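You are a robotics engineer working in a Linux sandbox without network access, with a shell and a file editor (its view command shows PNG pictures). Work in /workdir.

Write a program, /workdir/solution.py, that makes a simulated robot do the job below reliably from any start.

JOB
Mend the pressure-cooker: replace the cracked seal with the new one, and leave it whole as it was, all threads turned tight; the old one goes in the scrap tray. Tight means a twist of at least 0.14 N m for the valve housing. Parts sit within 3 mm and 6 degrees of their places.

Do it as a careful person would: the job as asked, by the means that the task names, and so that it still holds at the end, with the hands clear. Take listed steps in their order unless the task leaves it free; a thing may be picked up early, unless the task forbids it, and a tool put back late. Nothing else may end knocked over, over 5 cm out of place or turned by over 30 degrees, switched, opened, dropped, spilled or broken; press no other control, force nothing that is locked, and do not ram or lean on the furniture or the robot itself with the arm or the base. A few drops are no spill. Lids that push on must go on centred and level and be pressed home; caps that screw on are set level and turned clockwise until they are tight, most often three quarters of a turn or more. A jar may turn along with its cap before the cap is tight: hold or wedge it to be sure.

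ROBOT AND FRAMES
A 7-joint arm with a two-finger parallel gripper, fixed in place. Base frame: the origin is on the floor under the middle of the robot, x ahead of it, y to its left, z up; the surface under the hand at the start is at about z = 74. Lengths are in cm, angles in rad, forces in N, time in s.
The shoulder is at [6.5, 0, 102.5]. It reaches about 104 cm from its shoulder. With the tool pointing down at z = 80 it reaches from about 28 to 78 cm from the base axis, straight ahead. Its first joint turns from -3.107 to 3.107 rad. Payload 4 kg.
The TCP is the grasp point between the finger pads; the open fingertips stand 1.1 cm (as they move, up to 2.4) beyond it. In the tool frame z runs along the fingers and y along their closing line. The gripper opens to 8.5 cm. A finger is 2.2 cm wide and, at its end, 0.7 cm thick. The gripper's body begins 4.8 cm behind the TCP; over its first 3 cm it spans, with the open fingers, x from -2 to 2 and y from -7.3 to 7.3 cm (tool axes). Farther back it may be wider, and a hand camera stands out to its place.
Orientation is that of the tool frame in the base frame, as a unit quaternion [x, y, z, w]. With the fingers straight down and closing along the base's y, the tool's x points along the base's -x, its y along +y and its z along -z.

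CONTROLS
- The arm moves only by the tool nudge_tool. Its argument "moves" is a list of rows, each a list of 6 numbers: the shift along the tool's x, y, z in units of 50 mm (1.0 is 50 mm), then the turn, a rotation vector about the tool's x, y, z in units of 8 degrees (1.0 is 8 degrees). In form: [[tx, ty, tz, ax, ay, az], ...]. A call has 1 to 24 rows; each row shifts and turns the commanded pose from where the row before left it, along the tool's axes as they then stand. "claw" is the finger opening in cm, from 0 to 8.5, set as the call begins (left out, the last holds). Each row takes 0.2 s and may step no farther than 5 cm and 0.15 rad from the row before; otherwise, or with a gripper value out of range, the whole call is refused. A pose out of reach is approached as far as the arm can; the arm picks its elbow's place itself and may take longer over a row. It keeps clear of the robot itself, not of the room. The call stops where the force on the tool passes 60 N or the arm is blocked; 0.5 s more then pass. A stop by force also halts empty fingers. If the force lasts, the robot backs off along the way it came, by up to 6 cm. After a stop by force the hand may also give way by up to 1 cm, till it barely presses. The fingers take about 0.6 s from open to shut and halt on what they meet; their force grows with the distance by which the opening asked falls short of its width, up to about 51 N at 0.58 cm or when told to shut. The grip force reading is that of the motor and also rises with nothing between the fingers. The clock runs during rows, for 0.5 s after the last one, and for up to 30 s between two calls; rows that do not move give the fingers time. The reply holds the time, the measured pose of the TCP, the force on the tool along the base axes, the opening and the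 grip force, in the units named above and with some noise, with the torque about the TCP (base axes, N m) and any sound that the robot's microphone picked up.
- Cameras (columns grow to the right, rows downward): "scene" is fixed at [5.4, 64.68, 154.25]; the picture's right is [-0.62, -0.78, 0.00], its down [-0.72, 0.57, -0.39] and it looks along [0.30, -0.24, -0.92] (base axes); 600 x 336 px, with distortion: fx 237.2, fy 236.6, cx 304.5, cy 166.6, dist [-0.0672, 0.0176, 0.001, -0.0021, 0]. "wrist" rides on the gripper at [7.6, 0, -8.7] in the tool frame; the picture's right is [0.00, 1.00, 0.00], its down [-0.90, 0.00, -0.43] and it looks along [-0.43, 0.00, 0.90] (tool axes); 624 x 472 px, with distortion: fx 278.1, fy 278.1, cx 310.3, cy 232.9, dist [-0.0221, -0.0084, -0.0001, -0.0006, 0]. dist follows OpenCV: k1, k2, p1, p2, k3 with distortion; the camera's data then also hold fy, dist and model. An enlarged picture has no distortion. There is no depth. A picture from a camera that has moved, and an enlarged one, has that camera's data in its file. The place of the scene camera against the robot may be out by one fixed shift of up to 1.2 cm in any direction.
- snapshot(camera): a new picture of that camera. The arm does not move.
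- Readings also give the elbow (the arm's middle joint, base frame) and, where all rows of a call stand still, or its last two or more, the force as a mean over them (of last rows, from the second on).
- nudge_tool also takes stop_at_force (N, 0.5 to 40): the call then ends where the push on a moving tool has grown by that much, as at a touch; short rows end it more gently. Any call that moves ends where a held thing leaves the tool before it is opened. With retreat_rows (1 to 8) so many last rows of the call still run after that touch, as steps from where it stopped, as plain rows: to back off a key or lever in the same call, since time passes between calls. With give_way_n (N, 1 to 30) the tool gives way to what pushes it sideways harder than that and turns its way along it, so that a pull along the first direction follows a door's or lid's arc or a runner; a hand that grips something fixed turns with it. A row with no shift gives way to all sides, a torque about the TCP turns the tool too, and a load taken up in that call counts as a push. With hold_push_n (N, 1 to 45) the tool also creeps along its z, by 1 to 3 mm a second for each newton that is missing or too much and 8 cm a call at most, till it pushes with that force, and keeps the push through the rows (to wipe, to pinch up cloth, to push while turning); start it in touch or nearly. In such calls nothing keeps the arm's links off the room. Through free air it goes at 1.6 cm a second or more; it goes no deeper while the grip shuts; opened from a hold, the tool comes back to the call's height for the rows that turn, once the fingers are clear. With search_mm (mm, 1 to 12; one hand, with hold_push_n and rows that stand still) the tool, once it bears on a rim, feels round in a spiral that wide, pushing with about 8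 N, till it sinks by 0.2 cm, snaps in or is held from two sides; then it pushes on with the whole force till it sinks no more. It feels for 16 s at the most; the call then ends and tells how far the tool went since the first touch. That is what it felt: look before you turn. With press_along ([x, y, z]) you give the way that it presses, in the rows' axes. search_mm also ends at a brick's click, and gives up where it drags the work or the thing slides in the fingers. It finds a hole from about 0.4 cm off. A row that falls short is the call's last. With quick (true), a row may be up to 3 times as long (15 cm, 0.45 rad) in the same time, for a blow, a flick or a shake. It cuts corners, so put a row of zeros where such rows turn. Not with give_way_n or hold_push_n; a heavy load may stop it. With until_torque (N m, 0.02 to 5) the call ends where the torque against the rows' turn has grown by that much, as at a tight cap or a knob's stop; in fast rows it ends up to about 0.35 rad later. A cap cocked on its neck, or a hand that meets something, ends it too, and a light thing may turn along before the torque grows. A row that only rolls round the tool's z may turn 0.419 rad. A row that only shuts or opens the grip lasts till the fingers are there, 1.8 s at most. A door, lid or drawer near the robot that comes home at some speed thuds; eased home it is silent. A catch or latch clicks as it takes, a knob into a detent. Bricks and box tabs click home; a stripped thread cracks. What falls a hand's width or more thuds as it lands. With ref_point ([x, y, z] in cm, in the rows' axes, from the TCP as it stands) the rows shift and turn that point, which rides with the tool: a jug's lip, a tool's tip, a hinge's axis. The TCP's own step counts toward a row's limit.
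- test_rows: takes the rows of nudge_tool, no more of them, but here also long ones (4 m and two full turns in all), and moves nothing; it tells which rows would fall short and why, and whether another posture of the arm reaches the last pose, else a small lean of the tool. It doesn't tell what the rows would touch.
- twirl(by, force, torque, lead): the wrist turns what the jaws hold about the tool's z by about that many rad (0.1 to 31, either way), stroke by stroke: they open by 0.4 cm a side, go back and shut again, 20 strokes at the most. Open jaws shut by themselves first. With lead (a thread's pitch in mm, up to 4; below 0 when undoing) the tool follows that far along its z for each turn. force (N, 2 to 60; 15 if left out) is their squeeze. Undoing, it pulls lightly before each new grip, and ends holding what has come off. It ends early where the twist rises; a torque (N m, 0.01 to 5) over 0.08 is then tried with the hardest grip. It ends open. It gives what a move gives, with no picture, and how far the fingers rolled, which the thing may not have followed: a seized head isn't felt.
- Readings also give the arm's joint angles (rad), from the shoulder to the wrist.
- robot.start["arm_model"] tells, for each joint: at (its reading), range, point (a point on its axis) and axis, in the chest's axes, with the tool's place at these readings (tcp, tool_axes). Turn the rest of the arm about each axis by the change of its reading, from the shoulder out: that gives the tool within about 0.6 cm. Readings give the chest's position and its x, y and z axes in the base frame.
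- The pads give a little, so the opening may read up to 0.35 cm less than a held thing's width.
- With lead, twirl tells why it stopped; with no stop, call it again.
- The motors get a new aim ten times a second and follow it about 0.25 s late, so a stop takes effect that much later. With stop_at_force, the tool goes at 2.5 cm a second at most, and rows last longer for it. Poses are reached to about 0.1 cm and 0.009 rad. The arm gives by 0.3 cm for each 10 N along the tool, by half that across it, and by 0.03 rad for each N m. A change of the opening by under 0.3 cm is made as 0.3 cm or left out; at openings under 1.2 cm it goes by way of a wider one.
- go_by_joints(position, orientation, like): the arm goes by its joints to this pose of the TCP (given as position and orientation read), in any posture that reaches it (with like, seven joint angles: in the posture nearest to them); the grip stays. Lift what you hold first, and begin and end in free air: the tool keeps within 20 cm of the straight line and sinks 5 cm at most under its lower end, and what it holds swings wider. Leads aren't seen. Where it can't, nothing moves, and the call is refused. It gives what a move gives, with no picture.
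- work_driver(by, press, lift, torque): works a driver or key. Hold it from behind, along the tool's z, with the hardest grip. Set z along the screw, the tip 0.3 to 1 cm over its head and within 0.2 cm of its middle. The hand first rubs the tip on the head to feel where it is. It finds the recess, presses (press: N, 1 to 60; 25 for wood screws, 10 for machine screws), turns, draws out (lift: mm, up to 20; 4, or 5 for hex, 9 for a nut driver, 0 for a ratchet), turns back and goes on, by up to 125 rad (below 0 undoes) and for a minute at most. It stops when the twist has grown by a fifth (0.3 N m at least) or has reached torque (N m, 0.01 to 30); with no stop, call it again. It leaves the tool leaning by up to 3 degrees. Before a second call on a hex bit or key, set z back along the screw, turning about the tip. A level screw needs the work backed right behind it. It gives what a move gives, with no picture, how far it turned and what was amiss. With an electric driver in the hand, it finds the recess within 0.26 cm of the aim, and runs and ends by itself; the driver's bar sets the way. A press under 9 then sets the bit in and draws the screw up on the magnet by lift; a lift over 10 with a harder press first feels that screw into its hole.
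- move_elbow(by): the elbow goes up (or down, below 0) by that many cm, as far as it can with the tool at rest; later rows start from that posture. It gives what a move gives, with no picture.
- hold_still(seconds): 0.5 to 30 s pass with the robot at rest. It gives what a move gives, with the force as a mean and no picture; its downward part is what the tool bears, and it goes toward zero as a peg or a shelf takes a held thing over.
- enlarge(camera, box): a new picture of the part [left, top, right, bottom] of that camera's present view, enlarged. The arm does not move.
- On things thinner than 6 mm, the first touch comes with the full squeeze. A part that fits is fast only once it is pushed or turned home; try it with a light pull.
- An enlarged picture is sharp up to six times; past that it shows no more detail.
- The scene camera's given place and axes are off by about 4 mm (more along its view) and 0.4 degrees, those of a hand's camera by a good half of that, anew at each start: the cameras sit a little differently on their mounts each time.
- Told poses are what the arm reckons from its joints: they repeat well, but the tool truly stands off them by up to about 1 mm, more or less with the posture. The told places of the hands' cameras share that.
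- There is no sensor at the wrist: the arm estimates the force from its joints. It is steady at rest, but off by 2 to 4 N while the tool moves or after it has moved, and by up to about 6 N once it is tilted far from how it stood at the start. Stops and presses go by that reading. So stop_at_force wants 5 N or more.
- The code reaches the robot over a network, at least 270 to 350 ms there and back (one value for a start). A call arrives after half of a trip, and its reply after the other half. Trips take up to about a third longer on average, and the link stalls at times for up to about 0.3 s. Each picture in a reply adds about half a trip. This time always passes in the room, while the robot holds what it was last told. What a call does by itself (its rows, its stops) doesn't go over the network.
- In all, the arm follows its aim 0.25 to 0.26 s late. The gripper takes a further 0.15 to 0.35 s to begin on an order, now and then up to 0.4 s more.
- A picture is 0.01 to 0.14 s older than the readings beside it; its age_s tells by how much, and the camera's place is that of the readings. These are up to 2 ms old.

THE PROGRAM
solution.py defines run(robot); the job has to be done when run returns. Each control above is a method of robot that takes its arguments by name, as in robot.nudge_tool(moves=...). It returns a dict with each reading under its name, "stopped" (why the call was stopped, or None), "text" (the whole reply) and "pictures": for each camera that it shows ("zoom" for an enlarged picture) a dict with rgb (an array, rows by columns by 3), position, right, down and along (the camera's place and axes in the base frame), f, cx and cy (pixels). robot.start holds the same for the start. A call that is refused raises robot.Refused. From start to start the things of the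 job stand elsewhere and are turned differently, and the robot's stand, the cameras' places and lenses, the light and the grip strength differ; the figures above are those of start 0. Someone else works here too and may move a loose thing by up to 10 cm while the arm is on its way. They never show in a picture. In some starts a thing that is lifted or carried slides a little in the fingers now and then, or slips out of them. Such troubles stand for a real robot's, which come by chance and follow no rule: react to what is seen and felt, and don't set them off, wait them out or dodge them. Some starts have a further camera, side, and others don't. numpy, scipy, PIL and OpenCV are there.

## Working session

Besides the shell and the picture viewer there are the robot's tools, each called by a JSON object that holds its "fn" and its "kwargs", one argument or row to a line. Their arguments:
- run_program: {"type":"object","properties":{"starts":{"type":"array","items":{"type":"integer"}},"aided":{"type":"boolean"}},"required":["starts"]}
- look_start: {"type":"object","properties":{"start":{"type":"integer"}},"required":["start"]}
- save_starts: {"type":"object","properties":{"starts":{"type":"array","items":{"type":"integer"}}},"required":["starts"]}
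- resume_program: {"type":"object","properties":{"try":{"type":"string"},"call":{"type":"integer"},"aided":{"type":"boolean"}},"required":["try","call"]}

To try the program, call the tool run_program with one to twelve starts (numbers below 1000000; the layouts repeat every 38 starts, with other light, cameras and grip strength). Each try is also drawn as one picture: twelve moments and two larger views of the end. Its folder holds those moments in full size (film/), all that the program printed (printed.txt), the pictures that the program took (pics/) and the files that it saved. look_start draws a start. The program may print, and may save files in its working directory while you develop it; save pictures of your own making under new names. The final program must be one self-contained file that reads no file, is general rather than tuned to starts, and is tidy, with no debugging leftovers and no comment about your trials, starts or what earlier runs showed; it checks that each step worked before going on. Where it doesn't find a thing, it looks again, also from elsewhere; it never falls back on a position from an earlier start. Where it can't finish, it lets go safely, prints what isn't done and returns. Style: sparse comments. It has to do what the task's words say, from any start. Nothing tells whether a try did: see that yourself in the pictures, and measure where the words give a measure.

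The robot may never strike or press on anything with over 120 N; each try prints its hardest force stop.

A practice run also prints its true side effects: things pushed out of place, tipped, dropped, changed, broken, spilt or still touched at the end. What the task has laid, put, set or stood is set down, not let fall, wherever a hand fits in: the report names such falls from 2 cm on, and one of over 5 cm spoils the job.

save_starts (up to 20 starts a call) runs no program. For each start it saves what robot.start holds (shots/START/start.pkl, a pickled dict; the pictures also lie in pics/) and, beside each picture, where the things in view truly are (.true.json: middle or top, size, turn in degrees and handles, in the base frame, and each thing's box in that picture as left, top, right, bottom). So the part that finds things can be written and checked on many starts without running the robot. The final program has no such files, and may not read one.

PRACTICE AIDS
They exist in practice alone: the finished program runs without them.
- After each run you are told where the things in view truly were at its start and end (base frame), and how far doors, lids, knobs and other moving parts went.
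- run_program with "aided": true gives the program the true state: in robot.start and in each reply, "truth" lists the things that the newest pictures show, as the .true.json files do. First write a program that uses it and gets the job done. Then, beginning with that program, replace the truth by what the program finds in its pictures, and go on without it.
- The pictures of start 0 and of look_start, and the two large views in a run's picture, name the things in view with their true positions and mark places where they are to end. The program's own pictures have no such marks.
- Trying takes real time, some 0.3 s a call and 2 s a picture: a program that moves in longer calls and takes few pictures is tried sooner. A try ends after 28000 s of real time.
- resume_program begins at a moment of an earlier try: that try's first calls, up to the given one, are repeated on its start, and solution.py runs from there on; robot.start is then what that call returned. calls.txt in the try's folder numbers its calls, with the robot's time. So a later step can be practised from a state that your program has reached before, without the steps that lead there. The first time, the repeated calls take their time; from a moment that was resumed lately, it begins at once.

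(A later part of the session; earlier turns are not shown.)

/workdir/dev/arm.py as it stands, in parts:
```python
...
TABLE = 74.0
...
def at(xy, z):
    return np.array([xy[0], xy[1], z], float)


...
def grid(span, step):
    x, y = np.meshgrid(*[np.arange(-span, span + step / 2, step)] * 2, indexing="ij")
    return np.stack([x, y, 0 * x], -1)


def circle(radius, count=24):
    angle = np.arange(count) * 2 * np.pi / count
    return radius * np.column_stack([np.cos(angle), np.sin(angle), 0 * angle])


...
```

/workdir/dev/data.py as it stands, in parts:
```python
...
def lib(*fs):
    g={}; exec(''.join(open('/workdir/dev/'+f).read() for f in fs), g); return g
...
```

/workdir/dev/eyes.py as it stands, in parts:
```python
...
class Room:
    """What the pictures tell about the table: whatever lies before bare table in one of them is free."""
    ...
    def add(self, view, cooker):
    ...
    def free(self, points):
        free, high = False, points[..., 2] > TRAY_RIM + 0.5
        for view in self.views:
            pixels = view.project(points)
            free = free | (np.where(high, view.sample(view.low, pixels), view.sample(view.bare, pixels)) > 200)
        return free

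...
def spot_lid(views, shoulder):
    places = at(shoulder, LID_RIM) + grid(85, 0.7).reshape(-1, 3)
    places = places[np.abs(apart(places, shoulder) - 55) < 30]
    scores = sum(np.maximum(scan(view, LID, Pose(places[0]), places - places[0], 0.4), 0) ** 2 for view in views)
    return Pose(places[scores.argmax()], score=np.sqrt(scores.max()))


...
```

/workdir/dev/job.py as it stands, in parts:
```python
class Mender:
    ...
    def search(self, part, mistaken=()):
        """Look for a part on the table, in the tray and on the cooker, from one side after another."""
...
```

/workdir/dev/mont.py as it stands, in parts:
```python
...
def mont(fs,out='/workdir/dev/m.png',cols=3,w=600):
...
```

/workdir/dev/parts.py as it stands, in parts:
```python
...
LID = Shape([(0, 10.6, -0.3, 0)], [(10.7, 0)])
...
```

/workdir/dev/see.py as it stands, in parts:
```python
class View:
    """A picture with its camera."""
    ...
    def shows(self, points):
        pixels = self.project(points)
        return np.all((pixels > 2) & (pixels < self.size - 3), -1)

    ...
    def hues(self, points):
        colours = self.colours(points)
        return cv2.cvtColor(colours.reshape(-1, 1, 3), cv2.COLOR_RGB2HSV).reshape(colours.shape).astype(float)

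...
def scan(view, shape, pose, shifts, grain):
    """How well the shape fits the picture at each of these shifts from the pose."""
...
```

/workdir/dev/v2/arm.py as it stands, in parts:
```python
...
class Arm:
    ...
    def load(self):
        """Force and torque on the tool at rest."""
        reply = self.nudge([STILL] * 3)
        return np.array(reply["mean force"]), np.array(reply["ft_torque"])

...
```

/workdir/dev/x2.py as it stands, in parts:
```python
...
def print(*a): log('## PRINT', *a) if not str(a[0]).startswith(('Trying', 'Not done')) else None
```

```bash
cd /workdir/dev; cat eyes.py; cat pv.py; ls ../runs/036_start108/pics | grep png | tr '\n' ' '
```

```text
class Eyes:
    """The hand camera."""

    def __init__(self, arm):
        self.arm = arm
        self.lens = View(arm.state["pictures"]["wrist"])    # in the tool frame
        self.lens.eye, self.lens.axes = (self.lens.eye - arm.p) @ arm.R, self.lens.axes @ arm.R
        self.shift = np.zeros(3)                            # its true place less the told one

    def placed(self, picture):
        view, gap = View(picture), self.arm.gap
        view.R = view.axes.T @ self.lens.axes
        view.p = view.eye - view.R @ self.lens.eye
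        view.eye += view.R @ self.shift

        def in_fingers(points):
            x, y, z = np.moveaxis((points - view.p) @ view.R, -1, 0)
            out, back = np.abs(y) - gap / 2, tip_reach(gap) - 0.2 - z
            return (np.abs(x) < 1.15) & (out > 0) & (back > 0) & (out < np.where(back < 3.7, 0.85, 3.0))

        view.blockers.append(in_fingers)
        return view

    def picture(self):
        return self.placed(self.arm.call("snapshot", camera="wrist")["pictures"]["wrist"])

    def zoom(self, points):
        pixels, size = self.lens.project((points - self.arm.p) @ self.arm.R), self.lens.size
        low, high = np.clip(pixels.min(0), 0, size), np.clip(pixels.max(0), 0, size)
        extent = np.floor(size * np.clip(((high - low + 8) / size).max(), 0.17, 1.0))
        corner = np.floor(np.clip((low + high - extent) / 2, 0, size - extent))
        box = [int(v) for v in (*corner, *(corner + extent))]
        return self.placed(self.arm.call("enlarge", camera="wrist", box=box)["pictures"]["zoom"])

    def vantage(self, point, distance):
        """A tool pose from which this point shows clear of the fingers."""
        ray = self.lens.eye + distance * unit([-0.14, 0.0, 1.0])
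        for lean in np.arange(0, 1.0, 0.02):
            R = self.arm.facing(point, lean=lean)
            p = point - R @ ray
            if self.arm.reaches(p, R):
                break
        return p, R


class Hold:
    """A part in the fingers; foot and axis are in the tool frame."""

    def __init__(self, part, pose, eyes):
        arm = eyes.arm
        self.part, self.eyes, self.slide = part, eyes, np.zeros(3)
        self.bore_at = 0.0    # how far above the table it last came to bear
        self.endwise = endwise(pose.axis @ arm.R)
        self.axis = unit(pose.axis @ arm.R * ([0, 1, 0] if self.endwise else [1, 0, 1]))
        self.foot = (part.middle(pose) - arm.p) @ arm.R * [1, 0, 1] - self.axis * part.shape.height / 2
        view = self.look()
        points = (part.shape.skin().outline(self.pose(view.p, view.R), view, 4000)[0] - view.p) @ view.R
        self.points = points[np.abs(points[:, 1]) < 0.4 * arm.gap]
        self.marks = self.edges(view, self.points)

    def pose(self, p, R):
        pose = Pose(p + R @ (self.foot + self.slide), R @ self.axis)
        return pose.flipped(RING.height) if self.part.shape is RING and pose.axis[2] < 0 else pose

    def look(self):
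        arm = self.eyes.arm
        return self.eyes.zoom(self.part.shape.hull(Pose(arm.p + arm.R @ self.foot, arm.R @ self.axis), 0.9))

    @staticmethod
    def edges(view, points):
        return view.sample(view.field(1), view.project(view.p + points @ view.R.T) / 2)

    def follow(self):
        """Measure how far the part has slid, along the fingers or downward. False if it no longer looks as it did."""
        view = self.look()
        steps = np.concatenate([np.arange(-1.5, 3.3, 0.03)[:, None] * way for way in (UP, -view.R[2] * [1, 0, 1])])
        now = self.edges(view, self.points + self.slide + steps[:, None])
        match = (now * self.marks).sum((1, 2)) / np.sqrt((now ** 2).sum((1, 2)) * (self.marks ** 2).sum() + 1e-9)
        best = np.argmax(match - 0.03 * np.linalg.norm(steps, axis=1))
        if match[best] < 0.36:
            return False
        self.slide = self.slide + steps[best]
        return True

    def lowest(self, R):
        """Height of the lowest point of part and fingers against the TCP."""
        tips = np.array([[x, 0.0, tip_reach(self.eyes.arm.gap)] for x in (-1.1, 1.1)]) @ R.T
        return min(self.part.shape.hull(self.pose(np.zeros(3), R))[:, 2].min(), tips[:, 2].min())


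class Room:
    """What the pictures tell about the table: whatever lies before bare table in one of them is free."""

    def __init__(self):
        self.views = []
        self.depth = np.zeros((221, 221))

    def add(self, view, cooker):
        near = np.concatenate([at(cooker, TABLE) + circle(r, 60) for r in (15, 18, 21, 24, 27)])
        hues = view.hues(near)[view.shows(near)]
        hues = hues[hues[:, 1] > 40]
        hsv = cv2.cvtColor(cv2.blur(view.rgb, (3, 3)), cv2.COLOR_RGB2HSV)
        view.bare = np.zeros(hsv.shape[:2], np.uint8)
        if len(hues) > 20:
            hue, colour, light = np.median(hues, 0)
            view.bare = cv2.inRange(hsv, (hue - 15, 0.55 * colour, 0.3 * light), (hue + 15, 255, 255))
        tray = cv2.dilate(cv2.inRange(hsv, (16, 100, 55), (36, 255, 255)), np.ones((5, 5)))
        view.low = view.bare | tray
        self.views.append(view)
        bare = ndimage.binary_opening(self.free(TABLE * UP + grid(110, 1.0)), iterations=2)
        if bare.any():
            table = cv2.fillConvexPoly(np.uint8(bare), cv2.convexHull(cv2.findNonZero(np.uint8(bare))), 1)
            self.depth = ndimage.distance_transform_edt(table)

    def inland(self, points):
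        """How far these points are from the table's edge."""
        x, y = np.moveaxis(np.clip(points[..., :2] + 110.5, 0, 220).astype(int), -1, 0)
        return self.depth[x, y]

    def covered(self, points):
        """Whether something hides the table under these points."""
        return (self.inland(points) > 0) & ~self.free(points * [1, 1, 0] + TABLE * UP)

    def free(self, points):
        free, high = False, points[..., 2] > TRAY_RIM + 0.5
        for view in self.views:
            pixels = view.project(points)
            free = free | (np.where(high, view.sample(view.low, pixels), view.sample(view.bare, pixels)) > 200)
        return free

    def oddments(self, view, near, known):
        """Places of small things that stand out from the table in this view, the likeliest first."""
        cells, mask = at(near, TABLE + 1) + grid(60, 0.4), view.bare.copy()
        for hull in known:
            cv2.fillConvexPoly(mask, cv2.convexHull(view.project(hull).astype(np.int32)), 255)
        bare = view.sample(mask, view.project(cells)) > 200
        disc = cv2.getStructuringElement(cv2.MORPH_ELLIPSE, (21, 21))
        small = cv2.morphologyEx(np.uint8(~bare), cv2.MORPH_TOPHAT, disc)
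        labels, count = ndimage.label(ndimage.binary_opening(small, np.ones((3, 3))))
        found = []
        for label in range(1, count + 1):
            blob = labels == label
            around = bare[ndimage.binary_dilation(blob, iterations=3) & ~blob].mean()
            if blob.sum() > 12 and around > 0.3:
                middle = cells[blob].mean(0)
                found.append((apart(middle, near) - 40 * around, label, middle))
        return [middle for _, _, middle in sorted(found)]


def spot_lid(views, shoulder):
    places = at(shoulder, LID_RIM) + grid(85, 0.7).reshape(-1, 3)
    places = places[np.abs(apart(places, shoulder) - 55) < 30]
    scores = sum(np.maximum(scan(view, LID, Pose(places[0]), places - places[0], 0.4), 0) ** 2 for view in views)
    return Pose(places[scores.argmax()], score=np.sqrt(scores.max()))


def spot_tray(view):
    """The yellow tray, and whether all of it shows."""
    cells = at(view.eye, TABLE + 2.3) + grid(70, 0.4)
    hue, colour, light = np.moveaxis(view.hues(cells), -1, 0)
    labels, _ = ndimage.label(ndimage.binary_closing((np.abs(hue - 26) < 9) & (colour > 100) & (light > 60)))
    sizes = np.bincount(labels.ravel()) * 0.4 ** 2
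    for label in np.argsort(np.abs(sizes - 130))[:4]:
        if label and 35 < sizes[label] < 220:
            box = cv2.minAreaRect(np.float32(cells[labels == label][:, :2]))
            middle, sides, _ = box
            if max(sides) < 17:
                return Tray(at(middle, TRAY_FLOOR), cv2.boxPoints(box)), min(sides) > 8.8 and max(sides) > 11.8
    return None, False
# pv.py cols w run:n,n ... -> montage of recorded pictures with fits
import pickle, sys, cv2, numpy as np
from mont import mont
from data import lib
G=lib('arm.py','see.py','parts.py','eyes.py'); globals().update(G)
_r={}
def rec(run):
    if run not in _r: _r[run]=pickle.load(open(f'/workdir/runs/{run}/rec.pkl','rb'))
    return _r[run]
def view(run,n):
    r=rec(run)[n]; v=View(dict(r['pic'],rgb=cv2.imdecode(r['pic']['rgb'],1)[:,:,::-1])); v.eye=r['eye']; v.p,v.R=r['p'],r['R']; gap=r['gap']; v.truth=r['truth']
    def f(points):
        x, y, z = np.moveaxis((points - v.p) @ v.R, -1, 0)
        out, back = np.abs(y) - gap / 2, tip_reach(gap) - 0.2 - z
        return (np.abs(x) < 1.15) & (out > 0) & (back > 0) & (out < np.where(back < 3.7, 0.85, 3.0))
    v.blockers.append(f); return v
def paint(v,fits,txt=''):
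    im=v.rgb[:,:,::-1].copy()
    for sh,po in fits:
        for u in v.project(sh.outline(po,v,400)[0]): cv2.circle(im,tuple(int(x) for x in np.clip(u,-999,9999)*8),9,(0,255,255),-1,cv2.LINE_AA,3)
        txt+=' %.2f'%po.score
    cv2.putText(im,txt,(4,26),0,0.9,(255,0,255),2); return im
if __name__=='__main__':
    ims=[]
    for a in sys.argv[3:]:
        run,ns=a.split(':')
        for n in map(int,ns.split(',')):
            r=rec(run)[n]; ims.append(paint(view(run,n),[(Shape(f[0],f[1]),Pose(f[2],f[3],f[4])) for f in r['fits']],f"{run[9:]}:{n} t{r['t']:.0f}"))
    mont(ims,cols=int(sys.argv[1]),w=int(sys.argv[2]))
000_scene.png 000_side.png 000_wrist.png 001_scene.png 002_side.png 007_wrist.png 012_zoom.png 019_zoom.png 026_zoom.png 033_wrist.png 034_zoom.png 036_zoom.png 042_zoom.png 047_zoom.png 049_zoom.png 054_zoom.png 057_zoom.png 061_zoom.png 064_zoom.png 070_zoom.png 078_zoom.png 080_zoom.png 110_zoom.png 114_zoom.png 125_zoom.png 129_zoom.png 131_zoom.png 135_zoom.png 139_zoom.png 144_zoom.png 151_zoom.png 153_zoom.png 155_zoom.png 160_zoom.png 162_zoom.png 166_zoom.png 169_zoom.png 174_zoom.png 181_zoom.png 184_zoom.png 186_zoom.png 191_zoom.png 193_zoom.png 195_wrist.png 202_wrist.png 209_wrist.png 216_wrist.png 222_wrist.png 229_wrist.png 236_wrist.png 244_wrist.png 252_zoom.png 255_zoom.png 
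```

```bash
cd /workdir/dev; sed -n 292,362p job.py; cat mont.py; python3 - <<'E'
import cv2,glob
from mont import mont
P='/workdir/runs/036_start108/pics/'
ims=[]
for n in ['000_scene','000_side','007_wrist','033_wrist','153_zoom','160_zoom','195_wrist','202_wrist','244_wrist']:
    im=cv2.imread(P+n+'.png'); im=cv2.resize(im,(624,472)); cv2.putText(im,n,(4,26),0,0.9,(255,0,255),2); ims.append(im)
mont(ims,cols=3,w=520)
E
```

```text
    def search(self, part, mistaken=()):
        """Look for a part on the table, in the tray and on the cooker, from one side after another."""
        near = self.places[part].foot if part in self.places else self.valve
        known = [other.shape.hull(pose, 0.5) for other, pose in self.others(part)]
        taken = [*mistaken, *(hull.mean(0) for hull in known)]
        for view, _ in self.survey_round(near):
            oddments = self.room.oddments(view, near, known)
            suspects = [(place, 2.2) for place in oddments if apart(place, self.valve) > 10.7][:8]
            suspects.insert(1, (self.valve, 0.5))
            suspects += [(self.valve + way, 4.0) for way in circle(6.5, 6)]
            suspects += [(self.tray.middle, 5.5)] if self.tray else []
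            for place, span in suspects:
                if not view.shows(self.ground(place)):
                    continue
                self.hop(view.p, view.R)
                pose = self.examine_place(part, place, span)
                if pose and all(apart(part.middle(pose), other) > 1.2 for other in taken):
                    self.hop(*self.eyes.vantage(self.ground(part.middle(pose)), 38))
                    again = self.examine_place(part, part.middle(pose), 1.2)
                    if again and apart(part.middle(again), part.middle(pose)) < 1.5:
                        return again
        raise Trouble(f"the {part.name} is not to be seen")

    def find(self, part):
        """Hover over a part and see exactly where it is."""
        mistaken = []
        for attempt in range(7):
            guess = self.at_rest(part, self.places[part]) or self.places[part]
            if self.on_valve(part, guess):
                self.over_valve(claw=part.opening)
            else:
                self.hover(self.grasp(part, guess))
            pose = self.review(part, guess, sure=False)
            if pose and apart(pose.foot, guess.foot) < 0.8 and pose.axis @ guess.axis > 0.95:
                self.places[part] = pose
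                return pose
            pose = pose or self.examine_place(part, part.middle(guess), 2.5)
            if not pose and attempt:
                mistaken.append(part.middle(guess))
            self.places[part] = pose or self.search(part, mistaken)
        raise Trouble(f"the {part.name} does not show clearly")

    def sight_valve(self, height):
        """With a part in hand, see where the valve is from a little way back."""
        arm, shape = self.arm, valve_shape(self.stack)
        for _ in range(3):
            back = self.valve - 3.0 * heading(arm.bearing(self.valve))
            self.hop(*self.carrying_to(at(back, height)))
            arm.nudge([STILL])
            guess = Pose(at(self.valve, SPIGOT_FOOT))
            view = self.eyes.zoom(shape.hull(guess, 1.0))
            held = arm.hold.pose(view.p, view.R)
            view.blockers.append(lambda points: arm.hold.part.shape.holds(held, points))
            pose = best_fit(view, shape, [guess], 1.2, leeway(0.1))
            if pose.score < GOOD - 0.1:
                self.find_cooker()
                continue
            self.valve = at(pose.foot, 0)
            if apart(pose.foot, guess.foot) < 0.6:
                return
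        raise Trouble("the valve does not look as it should")

    def sight_tray(self):
        for attempt in range(4):
            if not self.tray or attempt == 2:
                self.tray = None
                if not any(self.tray for _ in self.survey_round(self.valve)):
                    break
            self.hop(*self.eyes.vantage(self.tray.middle, 32))
            self.tray, whole = spot_tray(self.eyes.picture())
import cv2,glob,sys,numpy as np,os
def mont(fs,out='/workdir/dev/m.png',cols=3,w=600):
    ims=[]
    for f in fs:
        im=cv2.imread(f) if isinstance(f,str) else f
        im=cv2.resize(im,(w,int(im.shape[0]*w/im.shape[1])),interpolation=cv2.INTER_AREA if im.shape[1]>w else cv2.INTER_CUBIC)
        if isinstance(f,str): cv2.putText(im,os.path.basename(f)[:-4],(4,16),0,0.55,(0,255,255),1)
        ims.append(im)
    h=max(i.shape[0] for i in ims)
    ims=[np.pad(i,((0,h-i.shape[0]),(0,0),(0,0))) for i in ims]
    while len(ims)%cols: ims.append(np.zeros_like(ims[0]))
    cv2.imwrite(out,np.vstack([np.hstack(ims[i:i+cols]) for i in range(0,len(ims),cols)]))
if __name__=='__main__':
    cols=int(sys.argv[1]); w=int(sys.argv[2]); mont(sys.argv[3:],cols=cols,w=w)
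```

View /workdir/dev/m.png

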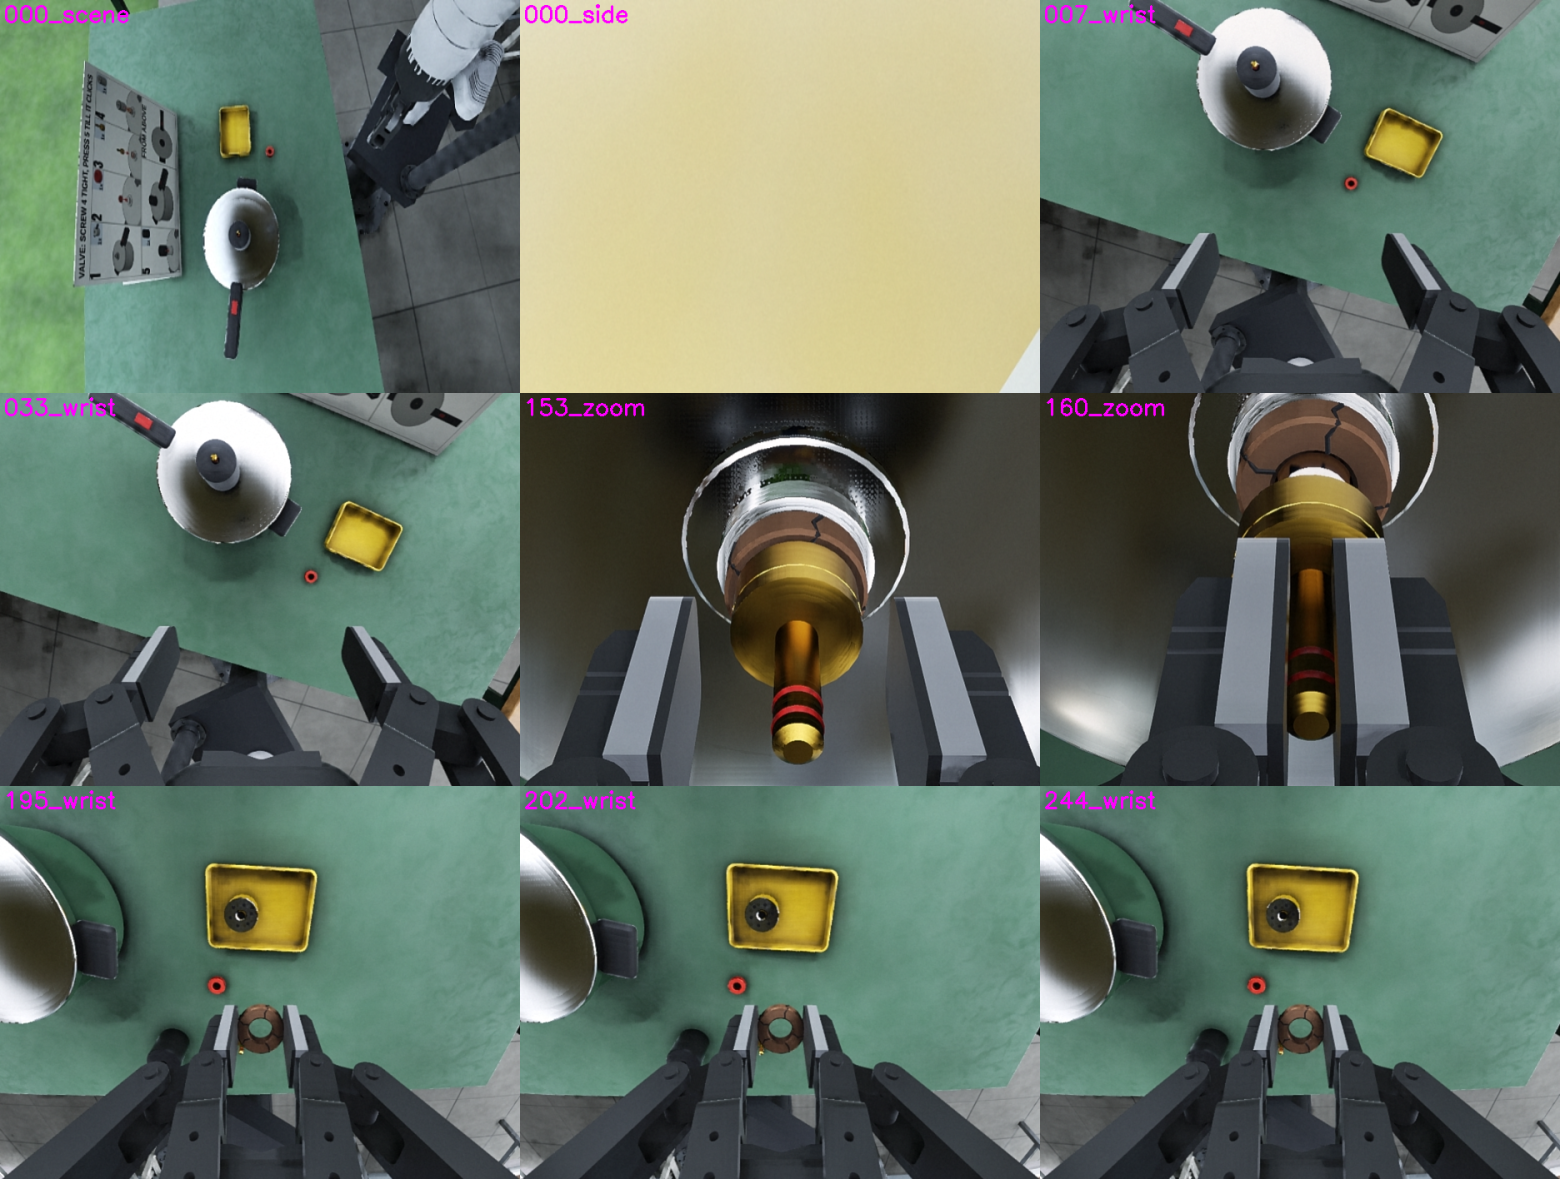

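```bash
cd /workdir/dev; cat data.py; sed -n 1,75p see.py; ls ../shots | wc -l; ls ../runs/*/pics/000_side.png | wc -l; ls ../shots/*/pics/*side*.png | wc -l; cat ../runs/036_start108/pics/000_side.json | head -c 700
```

```text
import pickle, glob, cv2, numpy as np, sys
from mont import mont
def lib(*fs):
    g={}; exec(''.join(open('/workdir/dev/'+f).read() for f in fs), g); return g
RUNS=[f.split('/')[-2] for f in sorted(glob.glob('/workdir/runs/01[489]_start*/rec.pkl')) if '018_start21' not in f]
_c={}
def recs(run):
    if run not in _c: _c[run]=pickle.load(open(f'/workdir/runs/{run}/rec.pkl','rb'))
    return _c[run]
def get(run,tag,cam='zoom'):
    out=[]
    for r in recs(run):
        if r['tag']==tag and r['cam']==cam:
            r=dict(r); r['pic']=dict(r['pic'],rgb=cv2.imdecode(r['pic']['rgb'],1)); out.append(r)
    return out
HT={'steam hood':5.3,'valve housing':4.0,'valve plunger':4.1,'cracked seal':0.9,'new seal':0.9}
def foot(r,n):
    t=r['all'][n]; return np.array(t['centre'],float)-[0,0,HT[n]/2]
def draw(view,shape,pose,hidden=None,txt='',im=None,col=(0,255,255)):
    if im is None: im=view.rgb[:,:,::-1].copy()
    p,t=shape.outline(pose,view.eye,400,hidden)
    for u in view.project(p): cv2.circle(im,tuple(int(x) for x in np.clip(u,-999,9999)*8),9,col,-1,cv2.LINE_AA,3)
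    cv2.putText(im,txt,(4,24),0,0.8,(0,255,255),2); return im


class View:
    """A picture with its camera."""

    def __init__(self, picture):
        self.rgb = np.ascontiguousarray(picture["rgb"], np.uint8)
        self.eye = np.array(picture["position"], float)
        self.axes = np.array([picture[k] for k in ("right", "down", "along")], float)
        self.focal = np.array([picture["f"], picture.get("fy", picture["f"])], float)
        self.middle = np.array([picture["cx"], picture["cy"]], float)
        self.dist = picture.get("dist")
        self.size = np.array(self.rgb.shape[1::-1])
        self.fields = {}
        self.blockers = []    # tests for points inside things that stand in the way

    def project(self, points):
        local = (points - self.eye) @ self.axes.T
        xy = local[..., :2] / np.maximum(local[..., 2:], 1e-3)
        if self.dist is not None:
            k1, k2, p1, p2, k3 = self.dist
            x, y = xy[..., 0], xy[..., 1]
            r2 = np.minimum(x * x + y * y, 3.0)
            scale = 1 + r2 * (k1 + r2 * (k2 + r2 * k3))
            bend = np.where(r2 < 3.0, 1.0, 0.0)
            xy = np.stack([x * scale + bend * (2 * p1 * x * y + p2 * (r2 + 2 * x * x)),
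                           y * scale + bend * (2 * p2 * x * y + p1 * (r2 + 2 * y * y))], -1)
        return self.middle + self.focal * xy

    def sample(self, image, pixels):
        flat = np.clip(pixels, -9, 9999).astype(np.float32).reshape(-1, pixels.shape[-2], 2)
        return cv2.remap(image, flat, None, cv2.INTER_LINEAR).reshape(pixels.shape[:-1] + image.shape[2:])

    def shows(self, points):
        pixels = self.project(points)
        return np.all((pixels > 2) & (pixels < self.size - 3), -1)

    def colours(self, points):
        return self.sample(self.rgb, self.project(points))

    def hues(self, points):
        colours = self.colours(points)
        return cv2.cvtColor(colours.reshape(-1, 1, 3), cv2.COLOR_RGB2HSV).reshape(colours.shape).astype(float)

    def pixels_per_cm(self, point):
        return self.focal[0] / max((point - self.eye) @ self.axes[2], 1.0)

    def field(self, level):
        """Edge directions as doubled angles, made independent of contrast."""
        if level not in self.fields:
            image = self.rgb.astype(np.float32)
            for _ in range(level):
                image = cv2.pyrDown(image)
            image = cv2.GaussianBlur(image, (0, 0), 0.7 if level else 1.0)
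            gx, gy = (cv2.Scharr(image, -1, *d, scale=1 / 32) for d in ((1, 0), (0, 1)))
            xx, yy, xy = (gx * gx).sum(-1), (gy * gy).sum(-1), (gx * gy).sum(-1)
            energy = cv2.GaussianBlur(xx + yy, (0, 0), 2.0)
            floor = 3 * np.percentile(energy, 30) + 0.6 * 2 ** level
            field = np.dstack([xx - yy, 2 * xy]) / (0.5 * (energy + xx + yy) + floor)[..., None]
            self.fields[level] = cv2.GaussianBlur(field.astype(np.float32), (0, 0), 0.6)
        return self.fields[level]

    def edge_match(self, points, tangents, grain):
        """Per point, about 1 where the picture has an edge along the tangent; grain is in cm."""
        density = self.pixels_per_cm(points.reshape(-1, 3)[::97].mean(0))
        level = int(np.clip(np.round(np.log2(density * grain)), 0, 4))
        pixels = self.project(points)
        dx, dy = np.moveaxis(self.project(points + 0.01 * tangents) - pixels, -1, 0)
        found = self.sample(self.field(level), pixels / 2 ** level)
        return (found[..., 0] * (dy * dy - dx * dx) - found[..., 1] * 2 * dx * dy) / (dx * dx + dy * dy + 1e-12)


class Pose:
    """Where a turned part is: the middle of its foot and its axis."""

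38
67
18
{"position": [36.64, 127.82, 231.48], "right": [-0.9994, -0.0351, 0.0], "down": [-0.0315, 0.8969, -0.4411], "along": [0.0155, -0.4408, -0.8974], "f": 425.0, "cx": 289.3, "cy": 158.0, "fy": 424.4, "dist": [0.0127, -0.0006, -0.0004, 0.0003, 0], "model": "radial", "age_s": 0.078}
```

```bash
cd /workdir/dev; sed -n 75,400p see.py; cat parts.py
```

```text
    def __init__(self, foot, axis=UP, score=0.0):
        self.foot, self.axis, self.score = np.array(foot, float), unit(axis), score

    def point(self, height):
        return self.foot + height * self.axis

    def flipped(self, height):
        return Pose(self.point(height), -self.axis)

    @property
    def tilt(self):
        return np.arccos(np.clip(self.axis[2], -1, 1))


class Shape:
    """A solid of revolution, given as rings (inner radius, outer radius, from, to) and the rims that show."""

    def __init__(self, rings, rims, glossy=False):
        self.rings, self.rims, self.glossy = np.array(rings, float), np.array(rims, float), glossy
        self.radius, self.height = self.rings[:, 1].max(), self.rings[:, 3].max()

    def carrying(self, other, height):
        return Shape([*self.rings, *(other.rings + [0, 0, height, height])],
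                     [*self.rims, *(other.rims + [0, height])])

    def holds(self, pose, points, skin=0.04):
        h = (points - pose.foot) @ pose.axis
        r = np.linalg.norm(points - pose.foot - h[..., None] * pose.axis, axis=-1)
        inside = np.zeros(h.shape, bool)
        for r0, r1, h0, h1 in self.rings:
            inside |= (r >= r0 + skin * (r0 > 0)) & (r < r1 - skin) & (h > h0 + 0.01) & (h < h1 - 0.01)
        return inside

    def skin(self):
        """The same solid with rims all over its walls and tops."""
        walls = [(r1, h) for _, r1, h0, h1 in self.rings for h in np.arange(h0, h1, 0.04)]
        tops = [(r, h1) for r0, r1, _, h1 in self.rings for r in np.arange(r0 + 0.04, r1, 0.04)]
        return Shape(self.rings, walls + tops)

    def hull(self, pose, margin=0.0):
        turn = turn_by(swing(UP, pose.axis * np.sign(pose.axis[2] + 1e-9)))
        return np.concatenate([pose.point(h) + circle(r + margin) @ turn.T
                               for _, r, h0, h1 in self.rings for h in (h0, h1)])

    def outline(self, pose, view, count):
        """Points and tangents of the edges that the view can show."""
        sight = view.eye - pose.foot
        side = unit(np.cross(pose.axis, sight) + 1e-9)
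        front = np.cross(side, pose.axis)
        spacing = (2 * np.pi * np.sqrt(self.rims[:, 0] * self.radius).sum() + 2 * self.height) / count
        points, tangents = [], []
        for r, h in self.rims:
            n = int(2 * np.pi * np.sqrt(r * self.radius) / spacing) + 2
            angle = (np.arange(n)[:, None] + 0.5) * 2 * np.pi / n
            points.append(pose.point(h) + r * (np.cos(angle) * front + np.sin(angle) * side))
            tangents.append(np.cos(angle) * side - np.sin(angle) * front)
        for _, r, h0, h1 in self.rings:
            h = np.arange(h0 + spacing / 2, h1, spacing)[:, None]
            cosine = r / max(sight @ front, 1e-6)
            angles = [np.arccos(cosine), -np.arccos(cosine)] if cosine < 0.8 else []
            if self.glossy and abs(pose.axis[2]) < 0.5:
                angles += [-0.35, 0.0, 0.35]    # lying, it mirrors the room in stripes
            for angle in angles:
                points.append(pose.point(h) + r * (np.cos(angle) * front + np.sin(angle) * side))
                tangents.append(0 * h + pose.axis)
        points, tangents = np.concatenate(points), np.concatenate(tangents)
        rays = (view.eye - points) / np.linalg.norm(view.eye - points, axis=1, keepdims=True)
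        run = np.cumsum(np.linalg.norm(np.cross(tangents, rays), axis=1))
        even = np.diff(np.round(run), prepend=0) > 0    # foreshortened edges get fewer points
        points, tangents, rays = points[even], tangents[even], rays[even]
        way = points + np.geomspace(0.08, 7.0, 26)[:, None, None] * rays
        covered = self.holds(pose, way)
        for blocker in view.blockers:
            covered |= blocker(way)
        seen = ~covered.any(0)
        return points[seen], tangents[seen]


def scan(view, shape, pose, shifts, grain):
    """How well the shape fits the picture at each of these shifts from the pose."""
    points, tangents = shape.outline(pose, view, 140)
    if len(points) < 8:
        return np.zeros(len(shifts))
    return np.concatenate([view.edge_match(points + shifts[i:i + 2000, None], tangents, grain).mean(1)
                           for i in range(0, len(shifts), 2000)])


def refine(view, shape, pose, slack, grains=(0.08, 0.04, 0.02)):
    """Best fit near a pose. Each row of slack is a shift and a turn by which the pose may well be off."""
    rng, slack = np.random.default_rng(0), np.array(slack, float)
    pivot, n = pose.point(shape.height / 2), len(slack)
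    mean, cover = np.zeros(n), np.eye(n)

    def moved(step):
        turn = turn_by(step[3:])
        return Pose(pivot + step[:3] + turn @ (pose.foot - pivot), turn @ pose.axis)

    best = pose
    for grain in grains:
        points, tangents = shape.outline(best, view, 300)
        if len(points) < 20:
            return Pose(pose.foot, pose.axis)
        now = mean @ slack
        back = turn_by(now[3:])
        points, tangents = (points - pivot - now[:3]) @ back, tangents @ back
        for _ in range(6):
            tries = mean + rng.standard_normal((160, n)) @ np.linalg.cholesky(cover + 1e-9 * np.eye(n)).T
            tries[0] = mean
            steps = tries @ slack
            turns = turn_by(steps[:, 3:]).transpose(0, 2, 1)
            scores = view.edge_match(points @ turns + pivot + steps[:, None, :3], tangents @ turns, grain).mean(1)
            top = np.argsort(0.004 * (tries ** 2).sum(1) - scores)[:20]
            weights = np.log(21 / np.arange(1, 21))
            weights /= weights.sum()
            off = tries[top] - mean
            cover = 0.15 * cover + 0.85 * (weights * off.T) @ off
            mean = mean + weights @ off
        best = moved(mean @ slack)
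        best.score = scores[top[0]]
        cover = 2 * cover
    return best


def leeway(across, up=0.0, tilt=0.0, yaw=0.0):
    return [row for row in np.diag([across, across, up, tilt, tilt, yaw]) if row.any()]


def best_fit(view, shape, guesses, span, slack):
    """Search round each guess, then refine the likeliest places."""
    step = max(0.1, 3.5 / view.pixels_per_cm(guesses[0].foot), span / 25)
    shifts, peaks = grid(span, step).reshape(-1, 3), []
    for guess in guesses:
        scores = scan(view, shape, guess, shifts, 0.8 * step)
        for _ in range(3):
            i = scores.argmax()
            peaks.append(Pose(guess.foot + shifts[i], guess.axis, scores[i]))
            scores[apart(shifts, shifts[i]) < 2.5 * step] = -1
    peaks.sort(key=lambda peak: -peak.score)
    peaks = peaks[:2 + len(guesses) // 3] + guesses[:1]
    fits = [refine(view, shape, peak, slack) for peak in peaks]
    # A pose that shows few edges fits easily, so what counts is how much edge is explained.
    return max(fits, key=lambda fit: (fit.score - 0.3) * len(shape.outline(fit, view, 300)[0]))


Grip = namedtuple("Grip", "p R width opening ready")    # ready: fit for going straight onto the valve
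Tray = namedtuple("Tray", "middle corners")


def standoff(R):
    """From a grip to where the hand hovers before it."""
    return 6 * unit(UP - 0.5 * R[:, 2])


def endwise(axis):
    """Whether a part with this axis in the tool frame is gripped by its ends."""
    return abs(axis[1]) > 0.7


class Part:
    """A loose part of the valve: its shape, its place on the valve and how it is gripped."""

    def __init__(self, name, shape, seat, waist, width, bite, floor, opening, claw=0.0, sag=0.0):
        self.name, self.shape = name, shape
        self.seat = seat                        # height of its foot when fitted
        self.waist, self.width = waist, width   # where it is gripped when it stands
        self.bite, self.floor = bite, floor     # fingertips beyond the waist, and at least above the foot
        self.opening, self.claw = opening, claw
        self.sag = sag                          # how far its axis can slope when it lies

    def middle(self, pose):
        return pose.point(self.shape.height / 2)

    def rests(self, floor, ways):
        """The poses in which it can rest above this point: standing, upside down, or lying along one of the ways."""
        shape, poses = self.shape, [Pose(floor)]
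        if self in (HOUSING, HOOD):
            poses.append(poses[0].flipped(shape.height))
        for sag in {0.0, self.sag}:
            poses += [Pose(floor + (shape.radius + 1.13 * sag) * UP - way * shape.height / 2,
                           way * np.cos(sag) - UP * np.sin(sag)) for way in ways]
        return poses

    def nearest_rest(self, pose, floor):
        rests = self.rests(at(self.middle(pose), floor), [heading(direction(pose.axis))])
        return max(rests, key=lambda rest: rest.axis @ pose.axis)

    def stance(self, axis):
        """Held with this axis in the tool frame: the lean for setting it down, and the quarter turns still lacking."""
        if endwise(axis):
            return 0.0, 2
        upright = np.arctan2(axis[0], -axis[2])
        if self.shape is RING:
            upright = wrap(2 * upright - 0.5) / 2 + 0.25
        for quarters in (0, 1, -1, 2):
            lean = wrap(upright + quarters * np.pi / 2)
            if LEANS[0] - 0.3 < lean < LEANS[1] + 0.3:
                return lean, abs(quarters)

    def pinch(self, pose, R, support, corner):
        """The TCP and the width for a grip whose fingertip corners stay off the support."""
        x, z = np.meshgrid(np.linspace(-0.7, 0.7, 29), np.arange(0.1, 2.0, 0.02))

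        def spare(height, up):
            return height + x * up[0] + z * up[2] - corner * abs(up[0])

        if pose.tilt < 0.6:
            waist, width, floor = self.waist, self.width, self.floor
            cost = np.abs(z - self.bite)
        elif endwise(pose.axis @ R):
            waist, width, floor = self.shape.height / 2, self.shape.height, 0.15
            cost = np.abs(z - max(2.6 - self.shape.radius, 0.3))
        else:
            _, radius, low, high = self.shape.rings[0]
            waist, width, floor = (low + high) / 2, 2 * radius, 0.15
            lean, lacking = self.stance(pose.axis @ R)
            lean = np.clip(lean, *LEANS)
            later = spare((radius if lacking == 1 else waist) - floor, [np.sin(lean), 0.0, -np.cos(lean)])
            cost = np.abs(z - 1.2) - 2 * np.minimum(later, 0)
        centre = pose.point(waist)
        cost += 0.6 * x ** 2 - 20 * np.minimum(spare(centre[2] - support - floor, R[2]), 0)
        return centre + R @ [x.flat[cost.argmin()], 0.0, z.flat[cost.argmin()] - tip_reach(width)], width


RING = Shape([(0.62, 1.29, 0.05, 0.8), (0.66, 1.2, 0.8, 0.9)],
             [(1.32, 0.1), (1.315, 0.82), (1.24, 0.93), (0.66, 0.82), (0.645, 0.12)])
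OLD_SEAL = Part("cracked seal", RING, seat=88.1, waist=0.49, width=2.55, bite=1.0, floor=0.08, opening=4.2)
NEW_SEAL = Part("new seal", RING, seat=88.1, waist=0.49, width=2.3, bite=1.0, floor=0.06, opening=4.2, claw=2.2)
PLUNGER = Part("plunger", Shape(
    [(0, 1.09, 0, 1.28), (0, 0.34, 1.28, 3.95), (0, 0.2, 3.95, 4.1)],
    [(1.11, 0), (1.12, 0.86), (1.11, 1.29), (0.35, 1.39), (0.36, 3.16), (0.355, 3.62), (0.35, 3.97), (0.19, 4.12)],
    glossy=True),
    seat=89.0, waist=2.85, width=0.68, bite=1.26, floor=1.5, opening=3.0, sag=0.274)
HOUSING = Part("housing", Shape(
    [(0, 1.98, 0, 3.55), (0.45, 1.93, 3.55, 3.85), (0.6, 1.9, 3.85, 4.0)],
    [(1.51, 0.1), (2.0, 0), (2.02, 3.68), (1.965, 4.02), (0.6, 4.02), (0.48, 3.88)], glossy=True),
    seat=87.1, waist=2.45, width=3.93, bite=1.58, floor=0.5, opening=6.0)
HOOD = Part("hood", Shape(
    [(0, 2.68, 0, 5.1), (0.5, 2.56, 5.1, 5.3)],
    [(2.45, 0.08), (2.69, 0.1), (2.69, 5.08), (2.585, 5.3), (0.515, 5.42)], glossy=True),
    seat=86.53, waist=3.45, width=5.3, bite=1.85, floor=1.0, opening=8.0)
FITTING_ORDER = (NEW_SEAL, PLUNGER, HOUSING, HOOD)

SPIGOT_FOOT, SPIGOT_TOP = 87.0, 89.5
SPIGOT = Shape([(0, 2.2, 0, 0.08), (0, 1.45, 0.08, 1.0), (0, 0.5, 1.0, 2.3), (0, 0.42, 2.3, 2.5)],
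               [(2.32, 0.03), (2.21, 0.11), (1.515, 1.03), (1.25, 1.1), (0.61, 2.37), (0.445, 2.53), (0.29, 2.58)])
LID = Shape([(0, 10.6, -0.3, 0)], [(10.7, 0)])
LID_PROFILE = ([0, 3, 10.7], [87.0, 86.9, 85.7])
TRAY_FLOOR, TRAY_RIM, LID_RIM = 74.4, 76.6, 85.5
THREAD_START, PITCH = 87.7, 0.2
THREAD, STROKE = 6 * np.pi, 4.6    # the housing's whole turn, and the wrist's

CLEAR = 95.0      # carried things stay above the valve
TALLEST = 102.0   # and here above everything
GOOD = 0.5        # least score of a true fit
HAND = np.array([*((x, y, z) for x in (-2.8, 2.8) for y in (-8, -4.5, 4.5, 8) for z in (-4.5, -8)),
                 *((x, y, z) for x in (6, 10) for y in (-4.5, 0, 4.5) for z in (-7, -10.5)),
                 *(rim - back * UP for rim in circle(5.5, 8) for back in (13, 19, 25))], float)


def valve_shape(parts):
    shape = SPIGOT
    for part in parts:
        shape = shape.carrying(part.shape, part.seat - SPIGOT_FOOT)
    return shape
```

```bash
cd /workdir/dev; cat > sd.py <<'E'
import glob, json, cv2, numpy as np, os, re
from data import lib
from mont import mont
globals().update(lib('arm.py','see.py','parts.py','eyes.py'))
def V(f):
    j=json.load(open(f[:-4]+'.json')); j['rgb']=cv2.imread(f)[:,:,::-1]; return View(j)
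seen=set(); ims=[]
for f in sorted(glob.glob('../runs/*/pics/000_side.png'),reverse=True)+glob.glob('../shots/*/pics/*side.png'):
    d=os.path.dirname(f); st=int(re.search(r'(?:start|shots/)(\d+)',d).group(1))
    if st in seen: continue
    seen.add(st)
    side=V(f); scene=V(f.replace('side','scene'))
    lid=spot_lid([scene],np.array([6.5,0,102.5]))
    out=[]
    for v in (scene,side):
        r=Room(); r.add(v,lid.foot)
        near=np.concatenate([at(lid.foot,TABLE)+circle(r_,60) for r_ in (15,18,21,24,27)])
        h=v.hues(near)[v.shows(near)]; h=h[h[:,1]>40]
        sc=scan(v,LID,lid,grid(2.1,0.35).reshape(-1,3),0.4).max()
        out.append('lid %.2f hsv %s bare %.2f'%(sc,np.median(h,0) if len(h) else None,(v.bare>0).mean()))
    print(st,*out,sep=' | ')
    im=cv2.resize(side.rgb[:,:,::-1],(400,240)); cv2.putText(im,str(st),(4,26),0,0.9,(255,0,255),2); ims.append(im)
mont(ims,cols=7,w=230)
v=V('../runs/036_start108/pics/000_side.png'); r=Room(); r.add(v,np.array([31.7,62.9,0])); print('tray free by side view alone:',r.free(np.array([[49.6,43.8,74.],[29,67,74]])))
E
python3 sd.py
```

```text
111 | lid 0.92 hsv [ 70.  69. 103.] bare 0.39 | lid 0.76 hsv [78. 64. 92.] bare 0.04
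110 | lid 0.87 hsv [54. 69. 92.] bare 0.30 | lid 0.65 hsv [60. 67. 90.] bare 0.27
109 | lid 0.84 hsv [ 67.  70. 105.] bare 0.40 | lid 0.90 hsv [68.  73.  97.5] bare 0.28
108 | lid 0.81 hsv [80. 88. 99.] bare 0.37 | lid 0.04 hsv [ 25.  71. 217.] bare 0.99
106 | lid 0.84 hsv [62. 67. 95.] bare 0.23 | lid 0.67 hsv [ 66.  62. 100.] bare 0.14
105 | lid 0.80 hsv [ 76.  80. 111.] bare 0.24 | lid 0.55 hsv [ 73.  75. 106.] bare 0.19
104 | lid 0.90 hsv [76. 74. 98.] bare 0.41 | lid 0.56 hsv [82. 74. 82.] bare 0.08
102 | lid 0.74 hsv [84. 81. 85.] bare 0.18 | lid 0.87 hsv [83. 89. 87.] bare 0.31
101 | lid 0.88 hsv [ 66.  68. 127.] bare 0.25 | lid 0.88 hsv [ 66.  71. 114.] bare 0.26
100 | lid 0.91 hsv [65. 70. 89.] bare 0.22 | lid 0.84 hsv [ 65.  67. 105.] bare 0.30
69 | lid 0.96 hsv [ 66.  68. 105.] bare 0.27 | lid 0.71 hsv [68. 74. 95.] bare 0.28
67 | lid 0.75 hsv [ 66.  64. 129.] bare 0.24 | lid 0.65 hsv [65. 76. 89.] bare 0.28
66 | lid 0.71 hsv [58. 57. 89.] bare 0.20 | lid 0.04 hsv None bare 0.00
65 | lid 0.66 hsv [76. 85. 70.] bare 0.21 | lid 0.63 hsv [78. 70. 67.] bare 0.08
64 | lid 0.79 hsv [77. 90. 50.] bare 0.22 | lid 0.89 hsv [77. 88. 76.] bare 0.31
60 | lid 0.88 hsv [61. 61. 89.] bare 0.29 | lid 0.82 hsv [ 59.  64. 100.] bare 0.38
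54 | lid 0.91 hsv [ 76.  80. 132.] bare 0.35 | lid 0.02 hsv None bare 0.00
52 | lid 0.83 hsv [ 59.  64. 100.] bare 0.25 | lid 0.04 hsv [ 24.  98. 224.] bare 1.00
50 | lid 0.87 hsv [80. 83. 93.] bare 0.30 | lid 0.04 hsv [ 22.  92. 216.] bare 0.61
49 | lid 0.94 hsv [70. 73. 88.] bare 0.23 | lid 0.02 hsv None bare 0.00
42 | lid 0.81 hsv [72. 77. 82.] bare 0.23 | lid 0.50 hsv [74. 67. 98.] bare 0.09
75 | lid 0.69 hsv [ 61.  61. 103.] bare 0.31 | lid 0.94 hsv [60. 65. 93.] bare 0.30
73 | lid 0.87 hsv [ 80.  79. 111.] bare 0.35 | lid 0.97 hsv [ 82.  86. 102.] bare 0.29
48 | lid 0.80 hsv [ 74.  75. 118.] bare 0.22 | lid 0.71 hsv [77. 88. 99.] bare 0.30
41 | lid 0.81 hsv [71. 74. 93.] bare 0.33 | lid 0.53 hsv [73. 63. 97.] bare 0.08
40 | lid 0.61 hsv [60. 60. 77.] bare 0.20 | lid 0.74 hsv [60. 56. 89.] bare 0.32
39 | lid 0.75 hsv [77.  84.  75.5] bare 0.27 | lid 0.66 hsv [74. 90. 80.] bare 0.28
38 | lid 0.81 hsv [72.  73.  96.5] bare 0.34 | lid 0.61 hsv [79. 78. 83.] bare 0.07
33 | lid 0.77 hsv [81. 99. 90.] bare 0.39 | lid 0.72 hsv [ 72.  74. 100.] bare 0.37
30 | lid 0.79 hsv [70. 70. 95.] bare 0.28 | lid 0.53 hsv [78. 73. 69.] bare 0.08
29 | lid 0.82 hsv [76. 84. 83.] bare 0.28 | lid 0.95 hsv [74. 77. 80.] bare 0.25
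26 | lid 0.75 hsv [57. 64. 90.] bare 0.41 | lid 0.64 hsv [ 57.  54. 100.] bare 0.44
25 | lid 0.83 hsv [68.  73.  86.5] bare 0.33 | lid 0.67 hsv [67. 69. 97.] bare 0.11
22 | lid 0.85 hsv [ 77.  74. 122.] bare 0.30 | lid 0.60 hsv [ 83.  68. 111.] bare 0.10
20 | lid 0.94 hsv [ 64.  66. 122.] bare 0.25 | lid 0.69 hsv [67. 75. 97.] bare 0.25
8 | lid 0.85 hsv [68. 70. 94.] bare 0.37 | lid 0.88 hsv [74. 80. 90.] bare 0.24
6 | lid 0.80 hsv [79. 95. 73.] bare 0.22 | lid 0.57 hsv [78.  86.  73.5] bare 0.16
4 | lid 0.84 hsv [80. 98. 97.] bare 0.36 | lid 0.82 hsv [ 72.  80. 112.] bare 0.35
36 | lid 0.65 hsv [65.5 66.  59. ] bare 0.17 | lid 0.88 hsv [71. 73. 91.] bare 0.32
27 | lid 0.66 hsv [71. 77. 76.] bare 0.19 | lid 0.93 hsv [68. 71. 93.] bare 0.33
21 | lid 0.96 hsv [71. 80. 83.] bare 0.40 | lid 0.62 hsv [73. 69. 80.] bare 0.07
12 | lid 0.78 hsv [70. 74. 92.] bare 0.24 | lid 0.86 hsv [68. 80. 84.] bare 0.20
32 | lid 0.75 hsv [78. 83. 91.] bare 0.20 | lid 0.78 hsv [76. 82. 92.] bare 0.38
34 | lid 0.91 hsv [68. 77. 68.] bare 0.37 | lid 0.88 hsv [68. 78. 85.] bare 0.37
35 | lid 0.90 hsv [ 71.   70.  140.5] bare 0.23 | lid 0.51 hsv [ 69.  60. 127.] bare 0.07
37 | lid 0.78 hsv [74. 69. 87.] bare 0.31 | lid 0.88 hsv [67. 65. 83.] bare 0.30
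tray free by side view alone: [ True  True]
```

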